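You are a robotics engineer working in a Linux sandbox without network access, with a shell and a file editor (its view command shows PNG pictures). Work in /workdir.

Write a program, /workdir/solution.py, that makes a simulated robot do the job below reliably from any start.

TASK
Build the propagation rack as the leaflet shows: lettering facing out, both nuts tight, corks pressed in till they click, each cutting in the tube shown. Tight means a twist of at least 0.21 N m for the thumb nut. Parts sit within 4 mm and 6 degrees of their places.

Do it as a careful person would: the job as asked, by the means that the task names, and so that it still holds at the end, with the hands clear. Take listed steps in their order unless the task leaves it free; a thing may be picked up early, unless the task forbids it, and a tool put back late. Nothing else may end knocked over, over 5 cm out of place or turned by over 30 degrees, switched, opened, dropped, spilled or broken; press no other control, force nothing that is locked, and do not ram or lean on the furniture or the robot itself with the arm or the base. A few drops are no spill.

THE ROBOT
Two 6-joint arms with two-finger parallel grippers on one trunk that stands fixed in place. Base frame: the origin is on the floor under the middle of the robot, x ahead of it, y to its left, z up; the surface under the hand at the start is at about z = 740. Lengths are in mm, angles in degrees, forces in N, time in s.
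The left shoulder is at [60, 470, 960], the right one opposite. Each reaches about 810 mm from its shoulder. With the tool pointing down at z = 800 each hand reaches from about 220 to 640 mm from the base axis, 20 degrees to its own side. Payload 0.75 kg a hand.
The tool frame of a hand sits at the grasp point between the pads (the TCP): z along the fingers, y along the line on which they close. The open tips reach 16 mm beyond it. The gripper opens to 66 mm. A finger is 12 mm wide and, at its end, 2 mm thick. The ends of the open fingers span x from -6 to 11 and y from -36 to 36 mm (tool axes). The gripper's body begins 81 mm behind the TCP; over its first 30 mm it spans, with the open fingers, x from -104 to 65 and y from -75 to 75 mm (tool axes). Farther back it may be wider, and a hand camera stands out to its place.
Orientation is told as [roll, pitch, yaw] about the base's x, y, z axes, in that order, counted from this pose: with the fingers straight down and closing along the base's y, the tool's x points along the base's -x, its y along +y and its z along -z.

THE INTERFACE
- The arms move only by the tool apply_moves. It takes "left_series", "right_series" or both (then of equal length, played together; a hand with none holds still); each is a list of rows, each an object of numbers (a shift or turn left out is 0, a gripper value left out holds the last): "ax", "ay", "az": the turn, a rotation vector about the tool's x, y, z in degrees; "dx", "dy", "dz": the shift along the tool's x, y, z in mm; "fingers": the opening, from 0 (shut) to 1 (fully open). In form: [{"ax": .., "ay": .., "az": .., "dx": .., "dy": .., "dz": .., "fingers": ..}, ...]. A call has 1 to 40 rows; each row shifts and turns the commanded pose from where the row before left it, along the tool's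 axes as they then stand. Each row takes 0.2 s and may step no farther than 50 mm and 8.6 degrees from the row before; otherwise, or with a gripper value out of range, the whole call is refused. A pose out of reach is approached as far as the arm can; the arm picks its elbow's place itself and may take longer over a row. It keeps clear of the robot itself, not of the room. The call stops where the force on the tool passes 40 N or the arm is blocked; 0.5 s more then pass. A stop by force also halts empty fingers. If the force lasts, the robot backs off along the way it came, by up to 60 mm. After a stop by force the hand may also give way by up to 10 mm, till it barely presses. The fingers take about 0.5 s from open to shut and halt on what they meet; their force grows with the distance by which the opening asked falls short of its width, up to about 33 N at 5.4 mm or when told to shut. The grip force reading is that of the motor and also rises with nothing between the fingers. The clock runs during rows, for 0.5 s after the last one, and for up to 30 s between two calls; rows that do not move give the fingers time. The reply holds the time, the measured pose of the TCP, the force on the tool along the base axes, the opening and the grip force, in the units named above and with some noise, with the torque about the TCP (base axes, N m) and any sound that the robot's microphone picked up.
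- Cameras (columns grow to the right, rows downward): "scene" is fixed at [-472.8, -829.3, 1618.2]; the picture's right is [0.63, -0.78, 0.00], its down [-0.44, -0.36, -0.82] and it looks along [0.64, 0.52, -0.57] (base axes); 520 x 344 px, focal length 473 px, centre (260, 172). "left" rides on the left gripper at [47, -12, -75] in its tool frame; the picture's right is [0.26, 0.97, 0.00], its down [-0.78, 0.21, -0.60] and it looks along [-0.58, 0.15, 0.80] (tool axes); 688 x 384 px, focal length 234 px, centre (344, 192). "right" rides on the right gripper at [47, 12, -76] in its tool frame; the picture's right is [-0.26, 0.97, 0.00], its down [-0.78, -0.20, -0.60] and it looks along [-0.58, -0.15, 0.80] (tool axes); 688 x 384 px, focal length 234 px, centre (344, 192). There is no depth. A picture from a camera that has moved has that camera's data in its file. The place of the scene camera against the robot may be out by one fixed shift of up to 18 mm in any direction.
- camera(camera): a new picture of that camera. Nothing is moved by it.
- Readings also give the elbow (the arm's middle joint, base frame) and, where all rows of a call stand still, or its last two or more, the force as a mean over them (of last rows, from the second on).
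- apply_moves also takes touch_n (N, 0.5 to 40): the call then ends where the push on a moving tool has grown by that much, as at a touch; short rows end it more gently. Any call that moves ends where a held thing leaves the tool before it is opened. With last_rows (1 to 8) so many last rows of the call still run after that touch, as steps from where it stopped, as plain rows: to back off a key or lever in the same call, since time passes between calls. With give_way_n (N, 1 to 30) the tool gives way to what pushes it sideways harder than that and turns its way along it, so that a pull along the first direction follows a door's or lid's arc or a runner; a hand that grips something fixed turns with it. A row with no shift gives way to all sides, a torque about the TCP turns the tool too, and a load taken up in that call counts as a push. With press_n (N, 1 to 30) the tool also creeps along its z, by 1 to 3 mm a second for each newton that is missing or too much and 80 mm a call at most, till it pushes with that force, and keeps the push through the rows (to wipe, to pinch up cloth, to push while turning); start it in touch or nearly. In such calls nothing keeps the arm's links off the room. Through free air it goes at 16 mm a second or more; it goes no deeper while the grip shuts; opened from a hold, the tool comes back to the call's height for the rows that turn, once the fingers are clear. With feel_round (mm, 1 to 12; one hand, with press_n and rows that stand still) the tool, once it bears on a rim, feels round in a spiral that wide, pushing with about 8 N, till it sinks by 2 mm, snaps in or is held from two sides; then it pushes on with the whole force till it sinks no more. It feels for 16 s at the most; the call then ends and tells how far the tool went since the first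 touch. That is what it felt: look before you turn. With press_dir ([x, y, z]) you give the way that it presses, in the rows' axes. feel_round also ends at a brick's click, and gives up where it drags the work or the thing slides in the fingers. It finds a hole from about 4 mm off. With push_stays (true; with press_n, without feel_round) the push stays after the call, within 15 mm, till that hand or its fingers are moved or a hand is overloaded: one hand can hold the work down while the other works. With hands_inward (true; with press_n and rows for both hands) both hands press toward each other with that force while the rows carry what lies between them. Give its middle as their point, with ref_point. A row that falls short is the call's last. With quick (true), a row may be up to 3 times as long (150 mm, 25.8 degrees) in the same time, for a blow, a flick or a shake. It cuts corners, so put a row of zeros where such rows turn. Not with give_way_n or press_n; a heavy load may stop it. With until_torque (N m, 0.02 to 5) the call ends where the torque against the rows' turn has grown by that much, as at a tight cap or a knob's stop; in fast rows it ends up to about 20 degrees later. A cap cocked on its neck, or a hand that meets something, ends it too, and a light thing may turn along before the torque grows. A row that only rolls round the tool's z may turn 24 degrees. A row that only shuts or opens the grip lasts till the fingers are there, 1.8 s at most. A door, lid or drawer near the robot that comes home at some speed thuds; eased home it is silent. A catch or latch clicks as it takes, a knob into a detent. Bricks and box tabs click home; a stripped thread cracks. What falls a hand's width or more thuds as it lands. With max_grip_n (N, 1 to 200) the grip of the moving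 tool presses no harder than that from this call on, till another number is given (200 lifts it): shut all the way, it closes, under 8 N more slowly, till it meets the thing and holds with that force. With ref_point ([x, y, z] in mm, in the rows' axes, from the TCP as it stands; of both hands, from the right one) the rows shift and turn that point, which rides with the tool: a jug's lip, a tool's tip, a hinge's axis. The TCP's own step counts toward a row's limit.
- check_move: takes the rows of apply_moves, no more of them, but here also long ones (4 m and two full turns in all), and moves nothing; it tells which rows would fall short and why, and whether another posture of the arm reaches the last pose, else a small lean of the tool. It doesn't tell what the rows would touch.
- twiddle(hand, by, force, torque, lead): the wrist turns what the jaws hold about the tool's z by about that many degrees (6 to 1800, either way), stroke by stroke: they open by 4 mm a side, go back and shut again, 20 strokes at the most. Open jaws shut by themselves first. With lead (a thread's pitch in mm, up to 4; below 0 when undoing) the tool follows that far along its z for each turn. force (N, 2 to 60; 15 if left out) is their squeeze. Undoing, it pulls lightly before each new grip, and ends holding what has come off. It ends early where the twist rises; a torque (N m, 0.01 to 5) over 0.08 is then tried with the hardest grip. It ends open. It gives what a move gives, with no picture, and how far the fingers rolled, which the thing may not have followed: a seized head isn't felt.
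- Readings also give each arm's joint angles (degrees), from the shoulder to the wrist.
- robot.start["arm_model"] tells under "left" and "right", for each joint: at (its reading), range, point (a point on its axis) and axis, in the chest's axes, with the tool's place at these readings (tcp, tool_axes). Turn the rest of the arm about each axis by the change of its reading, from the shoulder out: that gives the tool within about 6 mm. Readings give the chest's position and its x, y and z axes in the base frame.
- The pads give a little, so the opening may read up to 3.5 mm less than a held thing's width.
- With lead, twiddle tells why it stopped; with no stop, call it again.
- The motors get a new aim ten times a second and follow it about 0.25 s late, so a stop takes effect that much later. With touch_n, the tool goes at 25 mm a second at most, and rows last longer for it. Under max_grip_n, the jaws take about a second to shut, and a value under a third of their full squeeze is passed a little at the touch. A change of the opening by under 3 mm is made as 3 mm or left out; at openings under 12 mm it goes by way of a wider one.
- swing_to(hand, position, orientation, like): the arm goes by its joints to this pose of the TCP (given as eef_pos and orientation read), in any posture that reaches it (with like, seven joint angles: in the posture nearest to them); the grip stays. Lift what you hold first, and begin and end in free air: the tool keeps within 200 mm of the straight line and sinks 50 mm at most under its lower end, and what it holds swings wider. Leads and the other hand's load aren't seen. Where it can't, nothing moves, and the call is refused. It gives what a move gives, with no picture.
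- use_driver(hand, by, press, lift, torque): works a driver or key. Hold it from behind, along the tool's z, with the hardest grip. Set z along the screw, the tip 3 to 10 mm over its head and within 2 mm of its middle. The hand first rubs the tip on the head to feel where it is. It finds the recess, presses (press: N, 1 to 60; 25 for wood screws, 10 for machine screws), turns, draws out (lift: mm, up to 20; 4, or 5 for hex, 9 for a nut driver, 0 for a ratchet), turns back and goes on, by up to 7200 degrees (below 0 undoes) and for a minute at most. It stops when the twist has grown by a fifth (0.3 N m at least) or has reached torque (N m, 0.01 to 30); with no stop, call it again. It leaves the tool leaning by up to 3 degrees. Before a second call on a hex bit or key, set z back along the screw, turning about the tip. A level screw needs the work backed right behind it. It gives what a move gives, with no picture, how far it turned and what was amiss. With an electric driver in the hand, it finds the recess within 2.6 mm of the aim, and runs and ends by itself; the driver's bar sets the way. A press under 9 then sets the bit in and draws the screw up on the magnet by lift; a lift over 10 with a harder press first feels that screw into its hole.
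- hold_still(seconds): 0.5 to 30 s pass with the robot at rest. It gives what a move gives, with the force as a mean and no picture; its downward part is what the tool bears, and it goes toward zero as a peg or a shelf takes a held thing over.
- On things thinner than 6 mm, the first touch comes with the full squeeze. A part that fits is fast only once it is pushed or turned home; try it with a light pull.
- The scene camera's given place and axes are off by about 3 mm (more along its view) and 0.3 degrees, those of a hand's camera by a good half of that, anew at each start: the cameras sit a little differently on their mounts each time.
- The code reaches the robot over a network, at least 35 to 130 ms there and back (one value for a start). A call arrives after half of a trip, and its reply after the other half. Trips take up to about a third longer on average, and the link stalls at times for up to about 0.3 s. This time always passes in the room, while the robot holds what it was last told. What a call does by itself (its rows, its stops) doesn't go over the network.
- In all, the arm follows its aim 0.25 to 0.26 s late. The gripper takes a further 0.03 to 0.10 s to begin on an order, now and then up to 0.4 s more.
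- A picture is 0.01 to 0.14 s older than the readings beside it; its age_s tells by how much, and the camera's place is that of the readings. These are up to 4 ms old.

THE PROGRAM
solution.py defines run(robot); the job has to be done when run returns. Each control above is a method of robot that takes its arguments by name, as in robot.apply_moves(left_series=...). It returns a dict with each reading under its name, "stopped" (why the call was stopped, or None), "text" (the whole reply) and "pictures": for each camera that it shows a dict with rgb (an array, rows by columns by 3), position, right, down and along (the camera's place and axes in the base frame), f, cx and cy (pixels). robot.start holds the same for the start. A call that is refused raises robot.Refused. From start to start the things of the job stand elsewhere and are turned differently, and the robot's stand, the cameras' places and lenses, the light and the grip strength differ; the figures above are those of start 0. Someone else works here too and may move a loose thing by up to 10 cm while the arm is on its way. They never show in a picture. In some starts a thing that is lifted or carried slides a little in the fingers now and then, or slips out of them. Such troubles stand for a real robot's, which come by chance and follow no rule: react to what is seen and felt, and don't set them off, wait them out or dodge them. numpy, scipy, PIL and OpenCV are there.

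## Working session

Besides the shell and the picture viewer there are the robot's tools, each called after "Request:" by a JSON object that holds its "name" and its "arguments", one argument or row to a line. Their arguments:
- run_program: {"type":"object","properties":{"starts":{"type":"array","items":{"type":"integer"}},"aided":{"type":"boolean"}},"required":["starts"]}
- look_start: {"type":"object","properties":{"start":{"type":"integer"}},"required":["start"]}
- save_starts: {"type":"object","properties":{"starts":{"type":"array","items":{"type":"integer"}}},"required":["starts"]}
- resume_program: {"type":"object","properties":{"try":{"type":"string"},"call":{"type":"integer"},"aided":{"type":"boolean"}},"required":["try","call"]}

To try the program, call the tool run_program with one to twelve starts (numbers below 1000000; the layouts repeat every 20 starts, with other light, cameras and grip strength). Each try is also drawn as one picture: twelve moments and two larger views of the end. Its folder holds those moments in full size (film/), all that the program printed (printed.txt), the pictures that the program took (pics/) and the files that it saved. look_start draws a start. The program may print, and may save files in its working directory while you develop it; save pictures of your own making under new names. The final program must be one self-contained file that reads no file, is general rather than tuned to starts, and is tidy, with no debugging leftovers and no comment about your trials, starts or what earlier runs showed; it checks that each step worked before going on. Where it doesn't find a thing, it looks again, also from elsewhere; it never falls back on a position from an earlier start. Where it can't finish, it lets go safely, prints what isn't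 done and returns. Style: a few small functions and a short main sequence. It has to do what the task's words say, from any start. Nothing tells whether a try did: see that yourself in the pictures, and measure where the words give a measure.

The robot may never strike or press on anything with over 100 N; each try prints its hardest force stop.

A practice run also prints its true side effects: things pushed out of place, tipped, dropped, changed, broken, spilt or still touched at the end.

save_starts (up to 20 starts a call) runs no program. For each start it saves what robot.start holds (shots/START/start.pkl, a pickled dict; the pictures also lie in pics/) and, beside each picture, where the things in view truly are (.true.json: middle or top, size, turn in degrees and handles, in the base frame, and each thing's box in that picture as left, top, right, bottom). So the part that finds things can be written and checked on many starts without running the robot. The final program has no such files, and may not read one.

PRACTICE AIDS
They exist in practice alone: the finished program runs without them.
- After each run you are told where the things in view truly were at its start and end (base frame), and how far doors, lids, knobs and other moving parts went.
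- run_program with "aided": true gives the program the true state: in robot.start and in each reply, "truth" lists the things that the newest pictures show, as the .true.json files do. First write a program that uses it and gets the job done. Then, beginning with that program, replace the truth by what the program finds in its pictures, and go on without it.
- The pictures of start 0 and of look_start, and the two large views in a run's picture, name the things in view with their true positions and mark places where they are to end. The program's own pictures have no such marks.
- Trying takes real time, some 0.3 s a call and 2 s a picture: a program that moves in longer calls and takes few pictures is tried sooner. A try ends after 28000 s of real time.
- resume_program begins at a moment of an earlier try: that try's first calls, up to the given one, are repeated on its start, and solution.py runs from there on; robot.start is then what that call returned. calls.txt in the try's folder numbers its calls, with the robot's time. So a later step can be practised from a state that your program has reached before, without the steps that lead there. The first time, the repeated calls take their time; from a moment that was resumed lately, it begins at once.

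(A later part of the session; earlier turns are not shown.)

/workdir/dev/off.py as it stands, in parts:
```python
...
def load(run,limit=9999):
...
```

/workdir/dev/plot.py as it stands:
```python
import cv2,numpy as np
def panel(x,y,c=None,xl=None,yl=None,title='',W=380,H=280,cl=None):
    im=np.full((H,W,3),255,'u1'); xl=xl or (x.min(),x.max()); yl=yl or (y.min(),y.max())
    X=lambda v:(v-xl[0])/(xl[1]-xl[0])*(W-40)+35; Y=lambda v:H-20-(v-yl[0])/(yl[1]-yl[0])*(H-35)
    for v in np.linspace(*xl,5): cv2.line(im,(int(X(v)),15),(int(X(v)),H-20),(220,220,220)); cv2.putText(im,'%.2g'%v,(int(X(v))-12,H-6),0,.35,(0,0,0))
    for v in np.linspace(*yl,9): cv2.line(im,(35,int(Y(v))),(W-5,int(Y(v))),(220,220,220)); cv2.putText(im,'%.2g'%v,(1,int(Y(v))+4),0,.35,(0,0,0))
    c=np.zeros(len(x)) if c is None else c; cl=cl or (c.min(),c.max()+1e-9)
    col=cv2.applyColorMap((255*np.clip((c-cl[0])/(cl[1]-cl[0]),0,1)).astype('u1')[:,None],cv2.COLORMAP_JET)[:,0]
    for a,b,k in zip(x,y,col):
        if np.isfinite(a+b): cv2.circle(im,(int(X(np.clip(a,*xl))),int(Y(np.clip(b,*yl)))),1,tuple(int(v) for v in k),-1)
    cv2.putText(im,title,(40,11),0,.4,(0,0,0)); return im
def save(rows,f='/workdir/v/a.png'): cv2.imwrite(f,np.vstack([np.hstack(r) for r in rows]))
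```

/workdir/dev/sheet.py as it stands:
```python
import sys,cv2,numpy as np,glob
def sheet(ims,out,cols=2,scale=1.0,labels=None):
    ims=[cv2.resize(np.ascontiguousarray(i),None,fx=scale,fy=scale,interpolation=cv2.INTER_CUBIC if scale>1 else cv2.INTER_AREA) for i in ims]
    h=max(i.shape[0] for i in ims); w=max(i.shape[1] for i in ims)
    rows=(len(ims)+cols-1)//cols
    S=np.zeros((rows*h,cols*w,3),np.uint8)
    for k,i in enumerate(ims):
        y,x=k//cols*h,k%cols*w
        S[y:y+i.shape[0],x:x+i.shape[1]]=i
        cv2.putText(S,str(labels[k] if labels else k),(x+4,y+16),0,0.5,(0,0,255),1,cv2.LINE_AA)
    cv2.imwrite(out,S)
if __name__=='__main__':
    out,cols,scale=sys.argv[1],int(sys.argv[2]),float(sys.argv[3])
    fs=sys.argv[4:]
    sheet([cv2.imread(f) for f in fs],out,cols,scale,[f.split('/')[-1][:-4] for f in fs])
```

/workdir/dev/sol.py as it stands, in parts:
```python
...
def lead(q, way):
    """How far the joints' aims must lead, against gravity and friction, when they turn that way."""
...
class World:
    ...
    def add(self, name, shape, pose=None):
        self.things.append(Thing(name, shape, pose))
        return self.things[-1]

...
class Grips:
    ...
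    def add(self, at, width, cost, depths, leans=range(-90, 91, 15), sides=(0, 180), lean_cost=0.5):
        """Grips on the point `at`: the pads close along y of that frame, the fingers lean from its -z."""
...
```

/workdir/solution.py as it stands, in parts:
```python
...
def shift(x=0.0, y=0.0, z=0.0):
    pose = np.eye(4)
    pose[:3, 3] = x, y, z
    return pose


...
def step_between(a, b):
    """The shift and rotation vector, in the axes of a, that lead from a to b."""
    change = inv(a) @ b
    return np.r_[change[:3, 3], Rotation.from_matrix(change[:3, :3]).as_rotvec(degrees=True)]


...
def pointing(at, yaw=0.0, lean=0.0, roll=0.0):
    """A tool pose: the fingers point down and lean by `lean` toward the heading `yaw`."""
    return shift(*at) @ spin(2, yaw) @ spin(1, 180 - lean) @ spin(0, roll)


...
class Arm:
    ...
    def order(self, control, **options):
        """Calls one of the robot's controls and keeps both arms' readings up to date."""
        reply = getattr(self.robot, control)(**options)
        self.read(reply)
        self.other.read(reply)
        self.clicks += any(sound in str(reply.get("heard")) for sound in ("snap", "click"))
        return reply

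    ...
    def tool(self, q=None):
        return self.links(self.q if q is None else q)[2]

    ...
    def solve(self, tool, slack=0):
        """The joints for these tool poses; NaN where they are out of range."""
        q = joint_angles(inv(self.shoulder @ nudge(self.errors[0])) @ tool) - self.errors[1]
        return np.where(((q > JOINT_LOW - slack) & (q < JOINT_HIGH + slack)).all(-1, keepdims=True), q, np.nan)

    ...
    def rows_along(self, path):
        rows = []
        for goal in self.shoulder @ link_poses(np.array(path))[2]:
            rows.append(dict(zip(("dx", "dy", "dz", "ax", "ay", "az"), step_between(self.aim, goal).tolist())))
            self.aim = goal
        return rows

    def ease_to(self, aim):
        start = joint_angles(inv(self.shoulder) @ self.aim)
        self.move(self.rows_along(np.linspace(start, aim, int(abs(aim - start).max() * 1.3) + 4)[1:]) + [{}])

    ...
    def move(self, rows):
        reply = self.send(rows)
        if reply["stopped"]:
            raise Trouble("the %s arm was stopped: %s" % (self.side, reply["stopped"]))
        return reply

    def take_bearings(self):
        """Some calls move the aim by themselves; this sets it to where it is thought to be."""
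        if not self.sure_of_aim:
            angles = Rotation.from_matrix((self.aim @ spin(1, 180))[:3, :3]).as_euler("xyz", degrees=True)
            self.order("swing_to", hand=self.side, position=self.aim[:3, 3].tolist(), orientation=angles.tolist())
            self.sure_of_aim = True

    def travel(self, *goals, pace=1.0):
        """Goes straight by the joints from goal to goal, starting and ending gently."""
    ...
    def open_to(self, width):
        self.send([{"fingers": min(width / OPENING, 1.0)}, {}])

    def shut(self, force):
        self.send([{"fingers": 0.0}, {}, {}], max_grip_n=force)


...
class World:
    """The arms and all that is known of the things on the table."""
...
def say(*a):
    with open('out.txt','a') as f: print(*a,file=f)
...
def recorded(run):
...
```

```bash
cd /workdir/dev; export OMP_NUM_THREADS=1 OPENBLAS_NUM_THREADS=1; python3 - <<'E'
from off import *
D=pickle.load(open('/tmp/J.pkl','rb'))
d=D['034_start116']['left']; d=d[(d[:,0]>296)&(d[:,0]<362)&(d[:,2]>0)]
for r in d:
    a,q0,q=r[10:16],r[16:22],r[22:28]; sag=lead(q,np.zeros(6))
    print(int(r[0]),'n%2d w%2.0f'%(r[2],r[3]),'aim',a[:5]-sag[:5],'q',q[:5],'lag',(a-q-sag)[:5],'F',r[28:31].round())
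E
```

```text
302 n 5 w29 aim [-43.44  51.45  44.4   -6.46  61.68] q [-43.36  51.67  44.42  -6.68  61.36] lag [-0.09 -0.22 -0.02  0.22  0.32] F [ 5. -6. -2.]
303 n 4 w29 aim [-43.44  51.43  44.35  -6.49  61.44] q [-43.35  51.47  44.03  -6.69  61.97] lag [-0.09 -0.04  0.32  0.2  -0.53] F [-10.   9.  -3.]
304 n 5 w29 aim [-43.45  51.59  44.81  -6.53  60.54] q [-43.36  51.63  43.72  -6.79  61.12] lag [-0.09 -0.04  1.09  0.26 -0.58] F [ 4. -4.  1.]
305 n 4 w29 aim [-43.45  51.77  45.3   -6.5   60.12] q [-43.32  51.67  44.96  -6.85  60.15] lag [-0.13  0.09  0.34  0.35 -0.03] F [-1.  1.  0.]
306 n 4 w29 aim [-43.45  51.84  45.5   -6.52  59.84] q [-43.32  51.66  45.02  -6.79  60.19] lag [-0.13  0.19  0.48  0.27 -0.36] F [-5.  4. -0.]
307 n 4 w29 aim [-43.45  52.01  45.92  -6.58  59.2 ] q [-43.33  51.8   45.07  -6.7   59.58] lag [-0.12  0.22  0.85  0.12 -0.38] F [ 4. -2.  2.]
308 n 4 w29 aim [-43.45  52.03  45.96  -6.62  59.22] q [-43.34  51.78  45.25  -6.71  59.41] lag [-0.11  0.25  0.71  0.09 -0.19] F [ 4. -3.  2.]
309 n 4 w29 aim [-43.45  52.09  46.1   -6.64  59.2 ] q [-43.37  51.85  45.38  -6.66  59.21] lag [-0.09  0.25  0.72  0.03 -0.01] F [ 3. -3.  1.]
310 n 4 w29 aim [-43.45  52.15  46.23  -6.66  59.1 ] q [-43.34  51.9   45.68  -6.75  59.26] lag [-0.12  0.25  0.54  0.09 -0.16] F [ 4. -3.  2.]
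311 n 4 w29 aim [-43.45  52.28  46.5   -6.69  58.66] q [-43.34  51.95  45.65  -6.77  59.14] lag [-0.12  0.33  0.85  0.08 -0.48] F [ 0. -0.  2.]
312 n 4 w29 aim [-43.45  52.3   46.55  -6.71  58.58] q [-43.33  51.94  45.72  -6.78  59.09] lag [-0.13  0.37  0.84  0.07 -0.51] F [ 0. -0.  2.]
313 n 8 w29 aim [-38.91  60.26  30.07 -20.35  72.88] q [-38.88  60.32  28.45 -20.48  73.75] lag [-0.02 -0.06  1.62  0.13 -0.88] F [-14.  11.  -0.]
314 n 2 w44 aim [-38.91  60.26  30.07 -20.35  72.87] q [-38.9   61.17  28.59 -20.33  73.5 ] lag [-0.01 -0.91  1.47 -0.02 -0.63] F [ 12. -10.  -1.]
315 n10 w44 aim [-37.34  54.45  31.36 -20.45  77.23] q [-37.4   55.54  30.99 -20.58  77.57] lag [ 0.06 -1.08  0.37  0.12 -0.34] F [ 1. -2. -3.]
321 n 2 w44 aim [-37.34  54.45  31.36 -20.45  77.23] q [-37.34  55.58  30.42 -20.6   77.8 ] lag [-0.   -1.13  0.94  0.15 -0.57] F [ 9. -6. -2.]
322 n21 w44 aim [-48.87  61.7   24.12   9.9   77.38] q [-48.33  60.76  24.8    9.55  77.14] lag [-0.54  0.94 -0.68  0.35  0.23] F [-12.  13.  -0.]
325 n20 w44 aim [-50.89  57.51  36.83  18.85  67.62] q [-50.38  58.35  35.52  18.6   68.6 ] lag [-0.5  -0.84  1.31  0.25 -0.98] F [-3.  3. -2.]
326 n 5 w44 aim [-50.89  57.45  36.66  18.04  67.3 ] q [-50.4   58.12  36.82  18.23  67.11] lag [-0.48 -0.67 -0.15 -0.18  0.19] F [ 2. -2. -4.]
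327 n 4 w44 aim [-50.88  57.33  36.35  17.51  67.29] q [-50.42  57.93  34.86  17.55  67.99] lag [-0.46 -0.61  1.48 -0.04 -0.7 ] F [  9. -11.   1.]
328 n 4 w44 aim [-50.89  57.51  36.84  17.35  66.98] q [-50.44  58.17  36.07  17.1   67.19] lag [-0.45 -0.66  0.77  0.25 -0.21] F [ 6. -6. -1.]
329 n 3 w29 aim [-50.89  57.51  36.84  17.35  66.98] q [-50.53  58.25  35.94  17.31  67.48] lag [-0.36 -0.73  0.89  0.04 -0.5 ] F [  9. -11.  -1.]
330 n15 w29 aim [-38.13  50.22  50.03 -26.74  55.04] q [-38.31  50.16  49.86 -26.47  55.67] lag [ 0.18  0.06  0.17 -0.27 -0.62] F [-11.   7.  -2.]
331 n 5 w29 aim [-35.85  59.6   31.96 -31.78  71.59] q [-35.78  59.86  31.04 -31.75  72.39] lag [-0.08 -0.26  0.91 -0.03 -0.8 ] F [-16.  12.  -3.]
332 n 2 w44 aim [-35.85  59.61  31.96 -31.78  71.58] q [-35.86  60.65  31.14 -31.77  71.64] lag [ 0.01 -1.05  0.81 -0.02 -0.05] F [ 8. -6. -2.]
333 n 5 w44 aim [-35.84  60.91  27.18 -31.27  75.05] q [-35.86  60.89  25.87 -31.48  75.92] lag [ 0.02  0.01  1.31  0.21 -0.88] F [-15.  10.   0.]
334 n25 w44 aim [-51.19  57.47  34.84  18.71  68.8 ] q [-50.72  57.71  33.1   18.45  69.51] lag [-0.47 -0.25  1.74  0.25 -0.71] F [ 1. -1.  2.]
337 n16 w44 aim [-48.41  60.07  26.79   9.89  75.52] q [-48.51  59.29  27.32   9.68  75.07] lag [ 0.1   0.78 -0.54  0.21  0.45] F [-5.  4. -1.]
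338 n 7 w44 aim [-48.42  60.6   29.35  10.29  73.35] q [-48.48  60.05  29.84   9.73  72.95] lag [ 0.06  0.55 -0.49  0.56  0.4 ] F [ 1. -2.  1.]
339 n 4 w44 aim [-48.42  60.88  29.82  10.58  72.78] q [-48.5   60.25  31.04  10.27  72.12] lag [ 0.08  0.63 -1.23  0.31  0.65] F [-7.  8. -1.]
340 n 4 w44 aim [-48.42  60.73  29.57  10.61  72.71] q [-48.5   60.55  28.59  10.29  73.33] lag [ 0.08  0.18  0.98  0.32 -0.62] F [-14.  15.  -1.]
341 n 3 w29 aim [-48.42  60.73  29.57  10.61  72.71] q [-48.45  60.79  28.11  10.31  73.46] lag [ 0.04 -0.07  1.45  0.3  -0.76] F [-2.  2.  2.]
342 n15 w29 aim [-39.21  57.92  36.73 -18.56  66.5 ] q [-40.02  57.2   35.39 -19.38  67.32] lag [ 0.81  0.72  1.35  0.82 -0.82] F [-10.   6.   6.]
343 n 3 w29 aim [-38.52  61.27  30.18 -20.46  71.77] q [-39.2   60.03  29.87 -21.31  72.  ] lag [ 0.68  1.23  0.31  0.84 -0.23] F [-16.  10.   5.]
344 n 2 w44 aim [-38.52  61.27  30.18 -20.47  71.76] q [-38.61  61.38  28.45 -20.52  73.11] lag [ 0.09 -0.1   1.74  0.05 -1.35] F [-16.  12.  -0.]
345 n 5 w44 aim [-38.58  62.64  23.43 -20.22  77.27] q [-38.58  61.86  22.21 -20.23  77.89] lag [-0.    0.79  1.22  0.01 -0.63] F [-19.  15.   2.]
349 n20 w44 aim [-48.09  62.15  23.8    9.69  77.21] q [-48.09  60.39  26.27   9.76  76.07] lag [-0.01  1.75 -2.46 -0.07  1.15] F [-12.  12.  -1.]
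352 n20 w44 aim [-50.93  57.61  36.86  18.88  67.54] q [-50.58  58.06  37.21  18.73  67.37] lag [-0.35 -0.46 -0.35  0.15  0.17] F [-2.  4. -2.]
353 n 5 w44 aim [-50.93  57.45  36.43  18.34  67.34] q [-50.67  58.1   36.75  18.74  66.98] lag [-0.26 -0.65 -0.32 -0.4   0.36] F [ 14. -17.  -2.]
354 n 4 w44 aim [-50.93  57.39  36.28  17.97  67.28] q [-50.68  58.03  36.89  18.36  66.78] lag [-0.25 -0.64 -0.61 -0.39  0.49] F [ 6. -6. -4.]
355 n 4 w44 aim [-50.93  57.34  36.13  17.81  67.25] q [-50.68  57.95  36.28  18.24  67.38] lag [-0.25 -0.61 -0.15 -0.42 -0.13] F [-3.  4. -4.]
356 n 3 w29 aim [-50.93  57.34  36.13  17.82  67.26] q [-50.71  57.73  36.12  17.77  67.59] lag [-0.21 -0.39  0.02  0.05 -0.34] F [-7. 10. -4.]
357 n15 w29 aim [-38.17  50.07  49.78 -26.6   55.1 ] q [-38.54  49.72  50.54 -26.53  55.12] lag [ 0.37  0.35 -0.76 -0.07 -0.02] F [-14.  11.  -3.]
358 n 5 w29 aim [-35.89  59.55  31.52 -31.59  71.76] q [-36.22  58.77  33.22 -31.7   71.38] lag [ 0.33  0.77 -1.7   0.11  0.38] F [-18.  12.  -2.]
359 n 2 w44 aim [-35.89  59.55  31.52 -31.59  71.77] q [-36.15  58.8   31.97 -31.81  71.72] lag [ 0.26  0.75 -0.45  0.22  0.04] F [-16.  11.  -1.]
360 n 5 w44 aim [-36.12  59.7   27.54 -31.3   75.33] q [-36.17  58.73  28.32 -31.56  75.04] lag [ 0.05  0.97 -0.78  0.27  0.29] F [-15.  12.  -1.]
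361 n24 w44 aim [-51.23  57.54  35.8   18.73  68.71] q [-51.09  56.64  35.91  18.72  68.57] lag [-0.14  0.9  -0.12  0.01  0.14] F [ 4. -4.  2.]
```

```bash
cd /workdir; cat dev/build.py dev/x_res.py dev/blob.py; cat > dev/x_drift.py <<'E'
def run(robot):
    W=World(robot); L,R=W.arms; arm=L
    R.travel(R.solve(pointing((280,-430,1070))))
    A=arm.solve(pointing((350,250,1000),20,10,8)); B=arm.solve(pointing((480,150,900)))
    def ref(tag):
        arm.travel(A,B); arm.order('hold_still',seconds=.5); say(tag,step_between(arm.tool(B),arm.tool()),arm.q-B,'t',REC.log[-1][2]['time'])
    ref('base'); ref('base'); ref('base')
    for k in range(2):
        for i in range(20):
            for z in (4,8,4,0): arm.ease_to(arm.solve(shift(z=z)@arm.tool(B)))
        ref('ease')
        for i in range(8):
            arm.travel(B+[0,0,0,0,0,60]); arm.travel(B-[0,0,0,0,0,60])
        ref('roll travel')
        for i in range(10): arm.shut(200); arm.open_to(44)
        ref('grip')
        for i in range(20): arm.order('hold_still',seconds=.5)
        ref('hold')
        for i in range(8):
            arm.travel(B-[0,0,0,0,0,60])
            for j in range(0,120,16): arm.move(arm.rows_along([B+lead(B,0*B)+[0,0,0,0,0,j-60+d] for d in (4,12,16)])+[{}])
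        ref('strokes')
        for i in range(5): arm.travel(A,arm.solve(pointing((280,430,1070))),B)
        ref('travels')
        arm.sure_of_aim=False; arm.take_bearings(); ref('anchored')
run=recorded(run)
E
python3 dev/build.py dev/x_drift.py; tail -3 solution.py
```

```text
"""build.py [dev-script...|-]: joins src/*.py into solution.py. With arguments: recorder + scripts appended. Without: note()/snap() lines stripped."""
import glob,sys,os,re
os.chdir('/workdir')
text=''.join(open(f).read().rstrip()+'\n\n\n' for f in sorted(glob.glob('src/*.py'))).rstrip()+'\n'
open('dev/sol.py','w').write(text+'\ndef note(*a): pass\ndef snap(*a): pass\n')
if len(sys.argv)>1:
    text+='\n\n'+open('dev/rec.py').read()
    for f in sys.argv[1:]:
        if f!='-': text+='\n'+open(f).read()
    text+='\nrun=recorded(run)\n'
else:
    text=re.sub(r'(?m)^\s*(note|snap)\(.*\n','',text)
open('solution.py','w').write(text)
print(text.count('\n'),'lines')
def run(robot):
    CALL0[0]=CALL; W,todo=restore(robot,BLOB)
    for _ in range(STEPS):
        if todo:
            seat=next_seat(W,todo); note("STEP",seat.part.name,keep(W,todo)); build(W,seat); todo.remove(seat)
    clear_hands(W)
"""blob.py state.pkl -> dev/x_blob.py"""
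import sys,base64
open('/workdir/dev/x_blob.py','w').write('BLOB=%r\n'%base64.b64encode(open(sys.argv[1],'rb').read()))
2071 lines
run=recorded(run)

run=recorded(run)
```

```bash
cd /workdir; sed -i '$ d' dev/x_drift.py; python3 dev/build.py dev/x_drift.py
```

```text
2070 lines
```

Request:
{"name": "run_program", "arguments": {
  "starts": [109,116]
}}

```text
start 109: the program ran to its end; ended at 884 s after 465 calls; force stops 0; side effects: none; picture: runs/035_start109/film.png
truly, at the start (base frame, mm): rack base middle [477.0, -24.0, 753.0], turned -97.0 degrees; rack rail middle [351.0, 4.0, 746.0], turned 90.0 degrees; name plate middle [335.0, 305.0, 770.0], turned -90.0 degrees; rack upright middle [593.0, 393.0, 766.0], turned 92.0 degrees; rack upright middle [495.0, 255.0, 798.0], turned -90.0 degrees; rooting tube middle [370.0, -266.0, 804.0], turned -90.0 degrees; green cutting middle [301.0, -288.0, 759.0], turned 144.0 degrees; rooting tube middle [370.0, -322.0, 804.0], turned -90.0 degrees; pink cutting middle [490.0, -266.0, 845.0], turned -90.0 degrees; rooting tube middle [370.0, -378.0, 804.0], turned -90.0 degrees; white cutting middle [490.0, -434.0, 845.0], turned -90.0 degrees; rooting tube middle [370.0, -434.0, 804.0], turned -90.0 degrees; purple cutting middle [490.0, -322.0, 845.0], turned -90.0 degrees; thumb nut middle [438.0, 350.0, 757.0], turned -90.0 degrees; thumb nut middle [438.0, 260.0, 757.0], turned -90.0 degrees; bored cork middle [385.0, 386.0, 760.0], turned -90.0 degrees
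truly, at the end (base frame, mm): rack base middle [477.0, -24.0, 753.0], turned -97.0 degrees; rack rail middle [351.0, 4.0, 746.0], turned 90.0 degrees; name plate middle [335.0, 305.0, 770.0], turned -90.0 degrees; rack upright middle [593.0, 393.0, 766.0], turned 92.0 degrees; rack upright middle [495.0, 255.0, 798.0], turned -90.0 degrees; rooting tube middle [370.0, -266.0, 804.0], turned -90.0 degrees; green cutting middle [301.0, -288.0, 759.0], turned 144.0 degrees; rooting tube middle [370.0, -322.0, 804.0], turned -90.0 degrees; pink cutting middle [490.0, -266.0, 845.0], turned -90.0 degrees; rooting tube middle [370.0, -378.0, 804.0], turned -90.0 degrees; white cutting middle [490.0, -434.0, 845.0], turned -90.0 degrees; rooting tube middle [370.0, -434.0, 804.0], turned -90.0 degrees; purple cutting middle [490.0, -322.0, 845.0], turned -90.0 degrees; thumb nut middle [438.0, 350.0, 757.0], turned -90.0 degrees; thumb nut middle [438.0, 260.0, 757.0], turned -90.0 degrees; bored cork middle [385.0, 386.0, 760.0], turned -90.0 degrees

start 116: the program ran to its end; ended at 903 s after 465 calls; force stops 0; side effects: none; picture: runs/035_start116/film.png
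truly, at the start (base frame, mm): rack base middle [466.0, -122.0, 753.0], turned -107.0 degrees; rack rail middle [309.0, -129.0, 746.0], turned -91.0 degrees; name plate middle [335.0, 205.0, 770.0], turned -90.0 degrees; rack upright middle [495.0, 255.0, 798.0], turned -90.0 degrees; rack upright middle [495.0, 155.0, 798.0], turned -90.0 degrees; rooting tube middle [351.0, -370.0, 804.0], turned -92.0 degrees; green cutting middle [466.0, -487.0, 845.0], turned -92.0 degrees; rooting tube middle [349.0, -426.0, 804.0], turned -92.0 degrees; pink cutting middle [471.0, -375.0, 845.0], turned -92.0 degrees; rooting tube middle [346.0, -482.0, 804.0], turned -92.0 degrees; white cutting middle [463.0, -543.0, 845.0], turned -92.0 degrees; rooting tube middle [344.0, -538.0, 804.0], turned -92.0 degrees; purple cutting middle [468.0, -431.0, 845.0], turned -92.0 degrees; thumb nut middle [431.0, 224.0, 757.0], turned -87.0 degrees; thumb nut middle [438.0, 160.0, 757.0], turned -90.0 degrees; bored cork middle [385.0, 286.0, 760.0], turned -90.0 degrees
truly, at the end (base frame, mm): rack base middle [466.0, -122.0, 753.0], turned -107.0 degrees; rack rail middle [309.0, -129.0, 746.0], turned -91.0 degrees; name plate middle [335.0, 205.0, 770.0], turned -90.0 degrees; rack upright middle [495.0, 255.0, 798.0], turned -90.0 degrees; rack upright middle [495.0, 155.0, 798.0], turned -90.0 degrees; rooting tube middle [351.0, -370.0, 804.0], turned -92.0 degrees; green cutting middle [466.0, -487.0, 845.0], turned -92.0 degrees; rooting tube middle [349.0, -426.0, 804.0], turned -92.0 degrees; pink cutting middle [471.0, -375.0, 845.0], turned -92.0 degrees; rooting tube middle [346.0, -482.0, 804.0], turned -92.0 degrees; white cutting middle [463.0, -543.0, 845.0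], turned -92.0 degrees; rooting tube middle [344.0, -538.0, 804.0], turned -92.0 degrees; purple cutting middle [468.0, -431.0, 845.0], turned -92.0 degrees; thumb nut middle [431.0, 224.0, 757.0], turned -87.0 degrees; thumb nut middle [438.0, 160.0, 757.0], turned -90.0 degrees; bored cork middle [385.0, 286.0, 760.0], turned -90.0 degrees
```

```bash
cd /workdir; cat runs/035_*/out.txt
```

```text
base [ 0.2 -1.4  1.9  0.2 -0.  -0.1] [-0.07  0.15  0.1  -0.16 -0.37 -0.14] t 8.9
base [-0.9  0.9 -0.4  0.1 -0.  -0.2] [ 0.17 -0.03 -0.03 -0.08 -0.   -0.02] t 13.6
base [ 0.6  0.2  0.1  0.2 -0.  -0.1] [ 0.04 -0.24  0.44 -0.16 -0.33 -0.03] t 18.3
ease [ 0.2  1.9 -1.1  0.1  0.1 -0. ] [ 0.2  -0.34  0.4  -0.14 -0.04  0.23] t 136.2
roll travel [-0.7  4.1  2.1 -0.1  0.1  0.1] [ 0.39 -0.24  0.83  0.02 -0.46  0.49] t 216.4
grip [-1.2  0.7  1.8 -0.2  0.1  0. ] [ 0.1   0.37 -0.32  0.1   0.15  0.08] t 247.7
hold [-1.1 -0.6  2.4 -0.1  0.1  0.2] [ 0.01  0.52 -0.47  0.02  0.09  0.21] t 274.5
strokes [-2.3  4.  -2.9 -0.   0.1  0.1] [ 0.52 -0.2  -0.2  -0.06  0.48  0.63] t 409.7
travels [ 2.   1.9  3.1 -0.1 -0.   0.2] [ 0.   -0.44  1.4   0.08 -0.89  0.19] t 445.5
anchored [ 1.6  2.7 -0.7 -0.1 -0.1  0.1] [ 0.08 -0.73  1.17  0.14 -0.46  0.15] t 451.2
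ease [-1.8  1.6 -1.2  0.1  0.1 -0.2] [ 0.31  0.07 -0.36 -0.14  0.31  0.14] t 569.1
roll travel [-2.   2.   0.7  0.2  0.3 -0.1] [ 0.43  0.22 -0.26 -0.35  0.16  0.4 ] t 649.4
grip [ 0.3 -0.5 -4.   0.2  0.2  0.1] [ 0.04 -0.13 -0.54 -0.28  0.71  0.19] t 680.9
hold [-3.2  3.4  2.  -0.1  0.  -0.2] [ 0.47  0.26 -0.08  0.08 -0.12  0.26] t 707.8
strokes [-4.4 -1.6  2.8  0.2  0.  -0. ] [ 0.21  1.09 -1.42 -0.16  0.21  0.24] t 843.0
travels [ 0.4  1.6 -3.4  0.   0.2 -0.2] [ 0.16 -0.33 -0.08 -0.12  0.56 -0.02] t 878.8
anchored [-1.1 -2.6 -2.8 -0.1  0.1  0. ] [-0.16  0.58 -1.58  0.02  1.14 -0.16] t 884.4
cpu 1.7 calls 465
base [ 1.5 -1.4  0.5 -0.   0.1  0.1] [-0.2   0.01  0.08 -0.06 -0.01 -0.08] t 9.5
base [-0.3  0.2 -1.   0.2 -0.3  0. ] [ 0.03 -0.31  0.37  0.02 -0.41  0.02] t 14.3
base [ 1.1  1.6  2.7 -0.   0.  -0.3] [ 0.07 -0.3   1.07  0.   -0.77 -0.23] t 19.1
ease [ 0.9 -1.4 -0.8  0.   0.   0.1] [-0.18 -0.   -0.15  0.    0.15 -0.08] t 139.9
roll travel [ 0.6 -0.5  0.8 -0.1 -0.   0.1] [-0.11  0.05  0.07  0.08 -0.06 -0.03] t 220.8
grip [ 0.6 -0.3 -0.3 -0.   0.1  0. ] [-0.04 -0.02 -0.03 -0.06  0.12 -0.03] t 253.0
hold [ 0.8  1.  -1.  -0.2  0.1  0. ] [-0.   -0.17  0.12  0.1   0.26 -0.02] t 280.8
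strokes [ 2.1 -0.6 -0.1 -0.   0.1 -0. ] [-0.17 -0.25  0.42 -0.06 -0.1  -0.16] t 418.9
travels [ 2.7 -0.4 -0.3 -0.3  0.1  0. ] [-0.28 -0.25  0.38  0.18  0.13 -0.31] t 455.3
anchored [ 0.3  0.2 -0.1 -0.   0.1 -0. ] [ 0.02 -0.02  0.02 -0.06  0.08  0.03] t 460.9
ease [ 0.6 -0.8  0.1  0.2  0.2 -0.2] [-0.    0.04 -0.05 -0.29  0.05 -0.15] t 581.9
roll travel [ 2.5  0.7 -0.3 -0.1  0.  -0.1] [-0.13 -0.53  0.89  0.08 -0.3  -0.25] t 662.8
grip [ 2.4  0.9 -1.3 -0.1 -0.3  0.1] [-0.18 -0.78  1.14  0.27 -0.54 -0.13] t 695.6
hold [ 2.3  1.3 -0.4 -0.1 -0.2  0.1] [-0.12 -0.71  1.19  0.21 -0.58 -0.06] t 723.3
strokes [ 4.   5.2  0.   0.  -0.   0.1] [ 0.19 -1.46  2.61 -0.   -1.15  0.29] t 861.4
travels [ 5.8  5.3  1.3 -0.2 -0.   0.1] [ 0.02 -1.64  3.18  0.16 -1.42  0.08] t 897.5
anchored [ 0.  -1.6  0.4  0.1 -0.2 -0.1] [-0.15  0.07 -0.04  0.04 -0.24 -0.26] t 903.2
cpu 1.7 calls 465
```

```bash
cd /workdir/dev; python3 - <<'E'
import pickle,glob,numpy as np
np.set_printoptions(precision=1,suppress=True,linewidth=200)
for f in sorted(glob.glob('../runs/035_*/rec.pkl'))+sorted(glob.glob('../runs/034_*11[469]/rec.pkl')):
  L=pickle.load(open(f,'rb')); p=None
  for i,(n,k,r) in enumerate(L):
    if isinstance(r,dict) and 'left_eef_pos' in r:
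        if n=='swing_to':
            s=k['hand']; print(f[8:20],i,s,'target',np.array(k['position']),'before',np.array(p[s+'_eef_pos']),'after',np.array(r[s+'_eef_pos']),np.array(r[s+'_joint angles'])-p[s+'_joint angles'],round(r['time']-p['time'],1))
        p=r
L=pickle.load(open('../runs/035_start109/rec.pkl','rb'))
H=[(r['time'],*r['left_eef_pos'],*r['left_joint angles']) for n,k,r in L if n=='hold_still']
print(np.array(H[6:27]))
E
```

```text
035_start109 1 right target [ 260.7 -125.1 1088. ] before [ 260.7 -125.1 1088. ] after [ 260.6 -125.  1085.2] [0.  0.3 0.  0.1 0.  0.1 0. ] 0.8
035_start109 3 left target [ 324.7  139.7 1025.7] before [ 325.   139.4 1025.5] after [ 324.8  139.2 1022.5] [0.  0.3 0.  0.1 0.  0.  0. ] 0.9
035_start109 235 left target [485.6 148.8 910. ] before [478.  151.9 896.9] after [480.5 150.2 899.9] [ 0.   0.5  0.  -1.5  0.   0.9  0. ] 0.9
035_start109 463 left target [485.6 148.8 910. ] before [479.6 151.6 903.4] after [480.5 151.  900.2] [ 0.1  0.5  0.  -0.4  0.   0.  -0.1] 0.8
035_start116 1 right target [ 296.2 -193.2 1095.3] before [ 296.2 -193.2 1095.3] after [ 296.8 -193.1 1092.7] [ 0.   0.3  0.   0.2 -0.1 -0.1  0. ] 1.3
035_start116 3 left target [ 347.9   62.4 1024.4] before [ 347.7   62.3 1024.1] after [ 347.5   62.  1019.4] [0.  0.5 0.  0.1 0.1 0.1 0. ] 0.9
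035_start116 235 left target [485.6 148.8 910. ] before [477.3 149.6 900.3] after [479.5 149.2 900.2] [-0.2  0.4  0.  -0.7  0.   0.2 -0.3] 0.8
035_start116 463 left target [485.6 148.8 910. ] before [474.2 155.3 898.7] after [480.8 150.5 899.6] [ 0.   1.8  0.  -3.5  0.   1.6  0. ] 0.9
034_start114 1 right target [ 331.6 -121.2 1025.5] before [ 331.6 -121.2 1025.5] after [ 331.8 -121.1 1021.5] [0.  0.5 0.  0.  0.  0.  0. ] 0.8
034_start114 3 left target [ 260.4  127.7 1072.7] before [ 259.9  128.  1072.7] after [ 260.2  127.5 1070. ] [-0.1  0.3  0.   0.1  0.  -0.2  0. ] 0.8
034_start116 1 right target [ 296.2 -193.2 1095.3] before [ 296.2 -193.2 1095.3] after [ 297.  -192.9 1093.3] [ 0.   0.3  0.   0.1 -0.1 -0.1  0. ] 1.3
034_start116 3 left target [ 347.9   62.4 1024.4] before [ 347.7   62.3 1024.1] after [ 347.5   62.1 1018.6] [0.  0.6 0.  0.1 0.1 0.1 0. ] 0.9
034_start116 348 left target [526.6  13.2 902.4] before [526.4  13.2 910.4] after [525.2  13.9 893.4] [ 0.1  1.7  0.  -0.4 -0.1  0.3  0.4] 1.0
034_start116 434 left target [522.4  18.5 922.6] before [521.6  19.3 922.6] after [522.   19.9 909.3] [ 0.1  0.8  0.   0.9 -0.2 -0.8 -0.1] 1.1
034_start119 1 right target [ 410.4 -358.4 1094.2] before [ 410.4 -358.4 1094.2] after [ 410.5 -358.7 1091.6] [ 0.   0.2  0.   0.2 -0.1  0.   0. ] 0.8
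034_start119 3 left target [ 349.8   48.3 1023.9] before [ 349.8   48.3 1023.9] after [ 349.8   48.1 1018.3] [0.  0.5 0.  0.2 0.  0.  0. ] 0.8
034_start119 696 right target [ 492.3 -331.2  876.7] before [ 491.5 -330.8  876.7] after [ 491.9 -331.8  874.6] [ 0.   0.3  0.   0.  -0.4 -0.1  0.1] 0.8
034_start119 1009 right target [ 521.1 -390.8  942.7] before [ 519.9 -389.9  942.5] after [ 519.5 -390.2  939. ] [ 0.   0.2  0.   0.4 -0.4 -0.3  0.2] 0.8
[[248.8 481.3 150.6 898.2  37.2  39.    0.   62.1   0.   79.1  37.1]
 [249.9 481.5 150.6 898.3  37.2  39.    0.   62.1   0.   79.1  37.1]
 [251.  481.4 150.4 898.3  37.2  39.    0.   62.1   0.   79.1  37.1]
 [252.1 481.5 150.4 898.4  37.2  39.    0.   62.    0.   79.2  37.1]
 [253.2 481.6 150.3 898.4  37.2  39.    0.   62.    0.   79.2  37.1]
 [254.3 481.8 150.3 898.4  37.2  39.1   0.   62.    0.   79.2  37.1]
 [255.4 481.9 150.3 898.4  37.1  39.1   0.   61.9   0.   79.2  37.1]
 [256.5 482.  150.4 898.1  37.1  39.1   0.   61.9   0.   79.2  37.1]
 [257.6 482.  150.4 898.1  37.1  39.1   0.   61.9   0.   79.2  37.1]
 [258.7 482.1 150.4 898.1  37.1  39.1   0.   61.9   0.   79.2  37.1]
 [259.8 482.2 150.4 898.   37.1  39.1   0.   61.9   0.   79.2  37.1]
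 [260.9 482.3 150.4 898.   37.1  39.1   0.   61.8   0.   79.2  37.1]
 [262.1 482.3 150.4 898.   37.1  39.1   0.   61.8   0.   79.2  37.1]
 [263.2 482.4 150.5 897.9  37.1  39.1   0.   61.8   0.   79.2  37.1]
 [264.3 482.5 150.5 897.9  37.1  39.2   0.   61.8   0.   79.2  37.1]
 [265.4 482.5 150.5 897.9  37.1  39.2   0.   61.8   0.   79.2  37.1]
 [266.5 482.6 150.4 898.1  37.1  39.2   0.   61.8   0.   79.2  37.1]
 [267.6 482.6 150.4 898.1  37.1  39.2   0.   61.8   0.   79.2  37.1]
 [268.7 482.6 150.4 898.1  37.1  39.2   0.   61.8   0.   79.2  37.1]
 [269.8 482.7 150.4 898.   37.1  39.2   0.   61.8   0.   79.2  37.1]
 [274.5 481.1 149.4 897.6  37.3  39.1   0.   62.    0.   79.   37.1]]
```

```bash
cd /workdir/dev; cat > t_j5.py <<'E'
from off import *
from plot import *
rows=[]
for f in sorted(glob.glob('../runs/035_*/rec.pkl')):
  L=pickle.load(open(f,'rb'))
  d=np.array([(i,len(k.get('left_series',[])),*r['left_eef_pos']) for i,(n,k,r) in enumerate(L) if i>4 and 'left_eef_pos' in r])
  rows.append([panel(d[:,0],d[:,2+j],np.minimum(d[:,1],20),None,(c-8,c+8),f[8:20]+'xyz'[j],W=620,H=330) for j,c in enumerate((480,150,902))])
save(rows)
E
python3 t_j5.py
```

```text
(no output)
```

View /workdir/v/a.png

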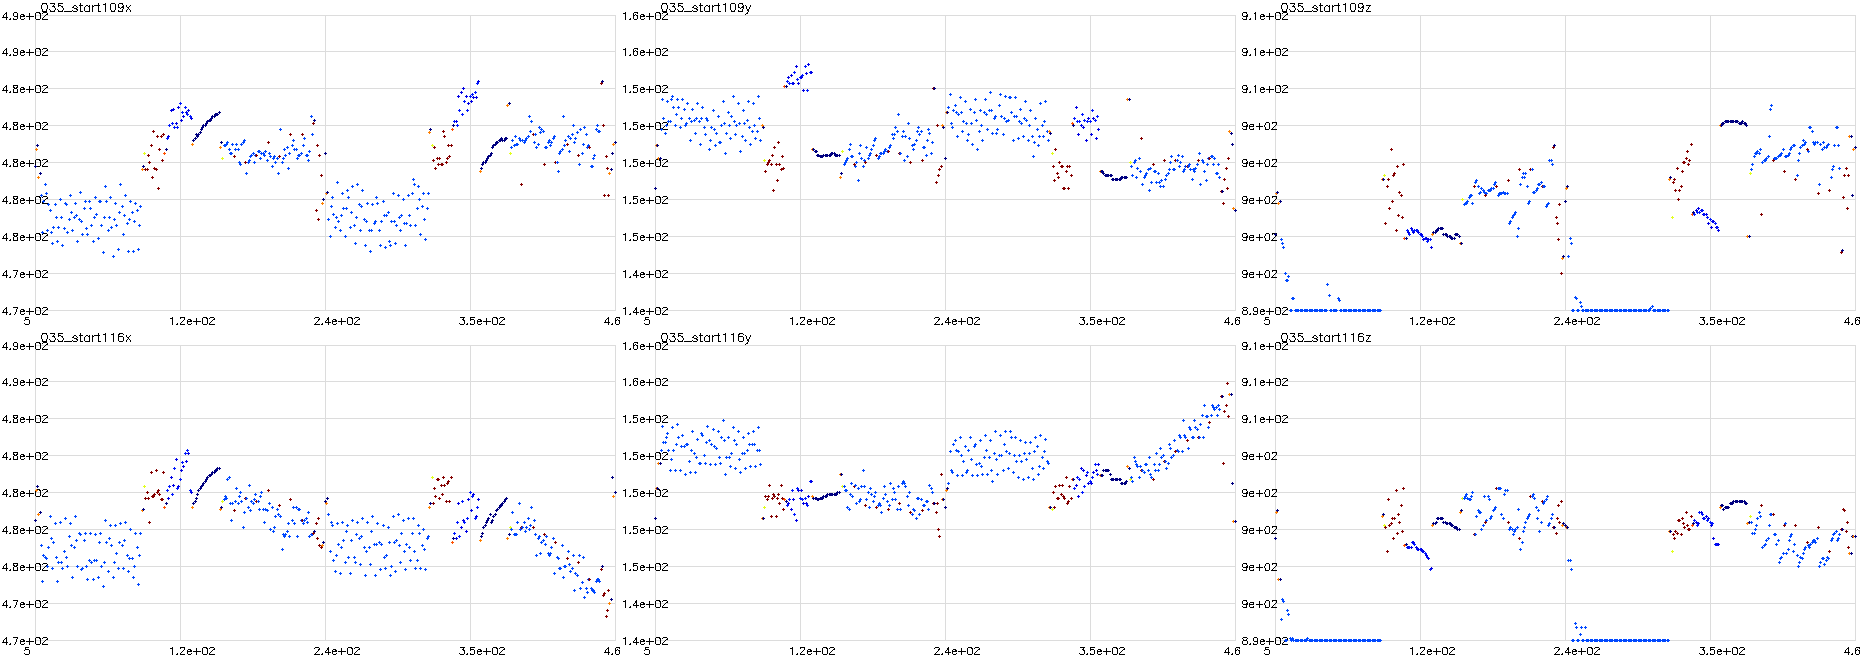

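```bash
cd /workdir; grep -a -A22 "^STEP tube state 7" runs/034_start102/out.txt | cut -c1-170; echo; echo 105; grep -a "cork" runs/034_start105/out.txt | cut -c1-170 | head -70; ls runs/034_start105/snap; cat runs/034_start105/printed.txt
```

```text
STEP tube state 7 call 962 t 1736
  plan tube 7.22 5.96
  together 
     tube [-0.32  0.31 -0.54  0.86 -0.04  0.  ] [0.32]
take tube right lean 60.39 width 25.0
    stop 32 [ 0.76 -0.32  1.76] 0.06
    stop 20 [-0.14 -1.08  0.66] 0.15
    stop 10 [-0.66  0.05  0.53] 0.14
    stop 4 [-0.31 -0.01 -0.77] 0.12
    stop 0 [0.31 0.83 0.29] 0.13
  shut [-0.06 -0.26  0.88  0.04 -0.33 -0.1 ] 23.4
TROUBLE tube the right arm finds no clear way
  plan tube inf 3.92
TROUBLE tube the right arm finds no clear way
  plan tube inf 3.92
TROUBLE tube the right arm finds no clear way
  plan tube inf 3.92
TROUBLE tube the right arm finds no clear way
  plan tube inf 3.89
TROUBLE tube the right arm finds no clear way
  plan tube inf 4.02
TROUBLE tube the right arm finds no clear way
  plan tube inf 3.96

105
fit cork [329.1  336.84 754.25] 0.4 0.7 291.53 [0.7]
fit cork [329.22 282.85 754.87] 0.41 0.71 282.5 [0.71]
fit cork [329.43 228.95 754.79] 0.41 0.73 295.22 [0.73]
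fit cork [334.85 174.07 755.13] 0.43 0.01 281.35 [0.01]
fit cork [358.11 129.39 755.06] 90.29 0.53 249.78 [0.22 0.29 0.25 0.27 0.3  0.29 0.2  0.27 0.27 0.27 0.28 0.37 0.53 0.35 0.28]
fit cork [ 259.27 -153.04  756.19] 0.01 0.17 243.01 [0.17 0.2  0.2  0.19 0.21 0.2  0.19 0.17 0.17 0.23 0.17 0.13 0.15 0.16 0.17]
fit cork [ 257.2  -100.13  758.05] 0.01 0.15 245.64 [0.15 0.16 0.19 0.16 0.17 0.18 0.15 0.14 0.15 0.2  0.2  0.17 0.17 0.17 0.18]
fit cork [ 248.78 -213.2   758.51] 0.01 0.1 228.29 [0.11 0.09 0.1  0.11 0.11 0.12 0.1  0.13 0.15 0.09 0.11 0.13 0.08 0.09 0.11]
fit cork [357.12 129.76 755.2 ] 90.93 0.45 241.05 [0.45]
fit cork [334.59 175.46 758.79] 0.44 0.01 243.96 [0.01]
fit cork [357.17 129.53 753.94] 69.96 0.29 227.85 [0.15 0.21 0.17 0.25 0.25 0.15 0.2  0.23 0.19 0.16 0.17 0.25 0.3  0.21 0.26]
fit cork [288.28 284.21 782.37] 67.38 0.27 42.2 [0.12 0.21 0.15 0.17 0.15 0.18 0.16 0.3  0.17 0.19 0.17 0.17 0.15 0.25 0.21]
fit cork [307.98 256.2  764.56] 0.01 0.19 60.19 [0.2  0.24 0.25 0.24 0.23 0.22 0.25 0.13 0.16 0.16 0.2  0.27 0.16 0.17 0.13]
fit cork [341.72 246.83 760.14] 54.3 0.15 82.16 [0.09 0.1  0.11 0.07 0.08 0.24 0.12 0.07 0.07 0.06 0.23 0.19 0.05 0.07 0.07]
fit cork [334.14 174.09 758.84] 0.44 0.02 332.66 [0.02]
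fit cork [357.43 129.04 754.21] 72.83 0.28 374.64 [0.16 0.2  0.13 0.17 0.15 0.17 0.15 0.17 0.16 0.17 0.17 0.23 0.28 0.21 0.2 ]
fit cork [ 174.35 -460.25  848.4 ] 0.02 0.2 64.57 [0.18 0.15 0.1  0.12 0.16 0.14 0.1  0.11 0.11 0.12 0.11 0.16 0.16 0.15 0.14]
fit cork [ 271.96 -167.72  761.19] 0.01 0.16 200.98 [0.16 0.14 0.17 0.21 0.16 0.13 0.12 0.14 0.13 0.16 0.12 0.14 0.13 0.14 0.17]
fit cork [ 270.5  -208.1   765.32] 64.83 0.19 220.21 [0.1  0.14 0.18 0.2  0.16 0.12 0.08 0.11 0.1  0.17 0.12 0.11 0.1  0.09 0.13]
fit cork [335.56 175.65 760.8 ] 0.44 0.05 268.62 [0.05]
fit cork [357.86 128.24 754.78] 73.26 0.37 237.59 [0.24 0.19 0.26 0.28 0.27 0.28 0.32 0.27 0.26 0.27 0.22 0.27 0.36 0.31 0.24]
fit cork [278.17 588.12 769.63] 0.01 0.09 107.59 [0.11 0.06 0.11 0.12 0.11 0.07 0.08 0.1  0.12 0.07 0.1  0.12 0.16 0.13 0.05]
fit cork [253.3  336.98 819.2 ] 0.0 0.1 152.58 [0.1  0.1  0.12 0.09 0.09 0.07 0.11 0.13 0.13 0.12 0.14 0.08 0.1  0.11 0.09]
fit cork [250.04 234.74 800.4 ] 0.02 0.16 137.16 [0.16 0.1  0.17 0.1  0.09 0.1  0.12 0.16 0.12 0.12 0.15 0.15 0.15 0.16 0.15]
001_closer_cork.png
Stopped, as the cork is nowhere to be seen. Not done: all steps.
```

View /workdir/runs/034_start105/snap/001_closer_cork.png

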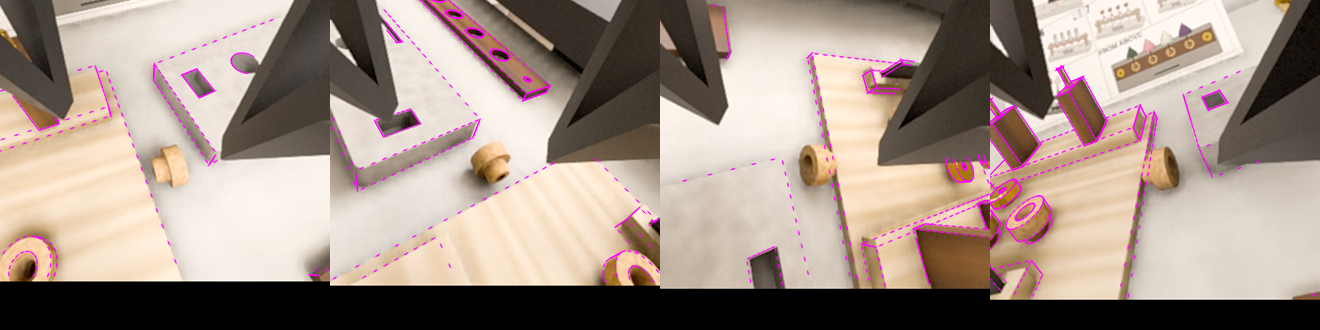

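```bash
cd /workdir; python3 - <<'E'
import json,glob
for s in (2,4,5,11,14,19):
    seen=set()
    for f in glob.glob(f'shots/{s}/**/*.true.json',recursive=True):
        d=json.load(open(f)); d=d if isinstance(d,list) else d.get('things',d)
        for t in d:
            if ('cork' in t['name'] or 'nut' in t['name']) and t['tilt']>4 and str(t['centre']) not in seen: seen.add(str(t['centre'])); print(s,{k:v for k,v in t.items() if k!='box'})
E
```

```text
5 {'name': 'thumb nut', 'centre': [384.0, 376.0, 750.0], 'size': [30.0, 30.0, 16.0], 'yaw': 176.0, 'tilt': 13, 'foot_top_z': [738.0, 761.0]}
```

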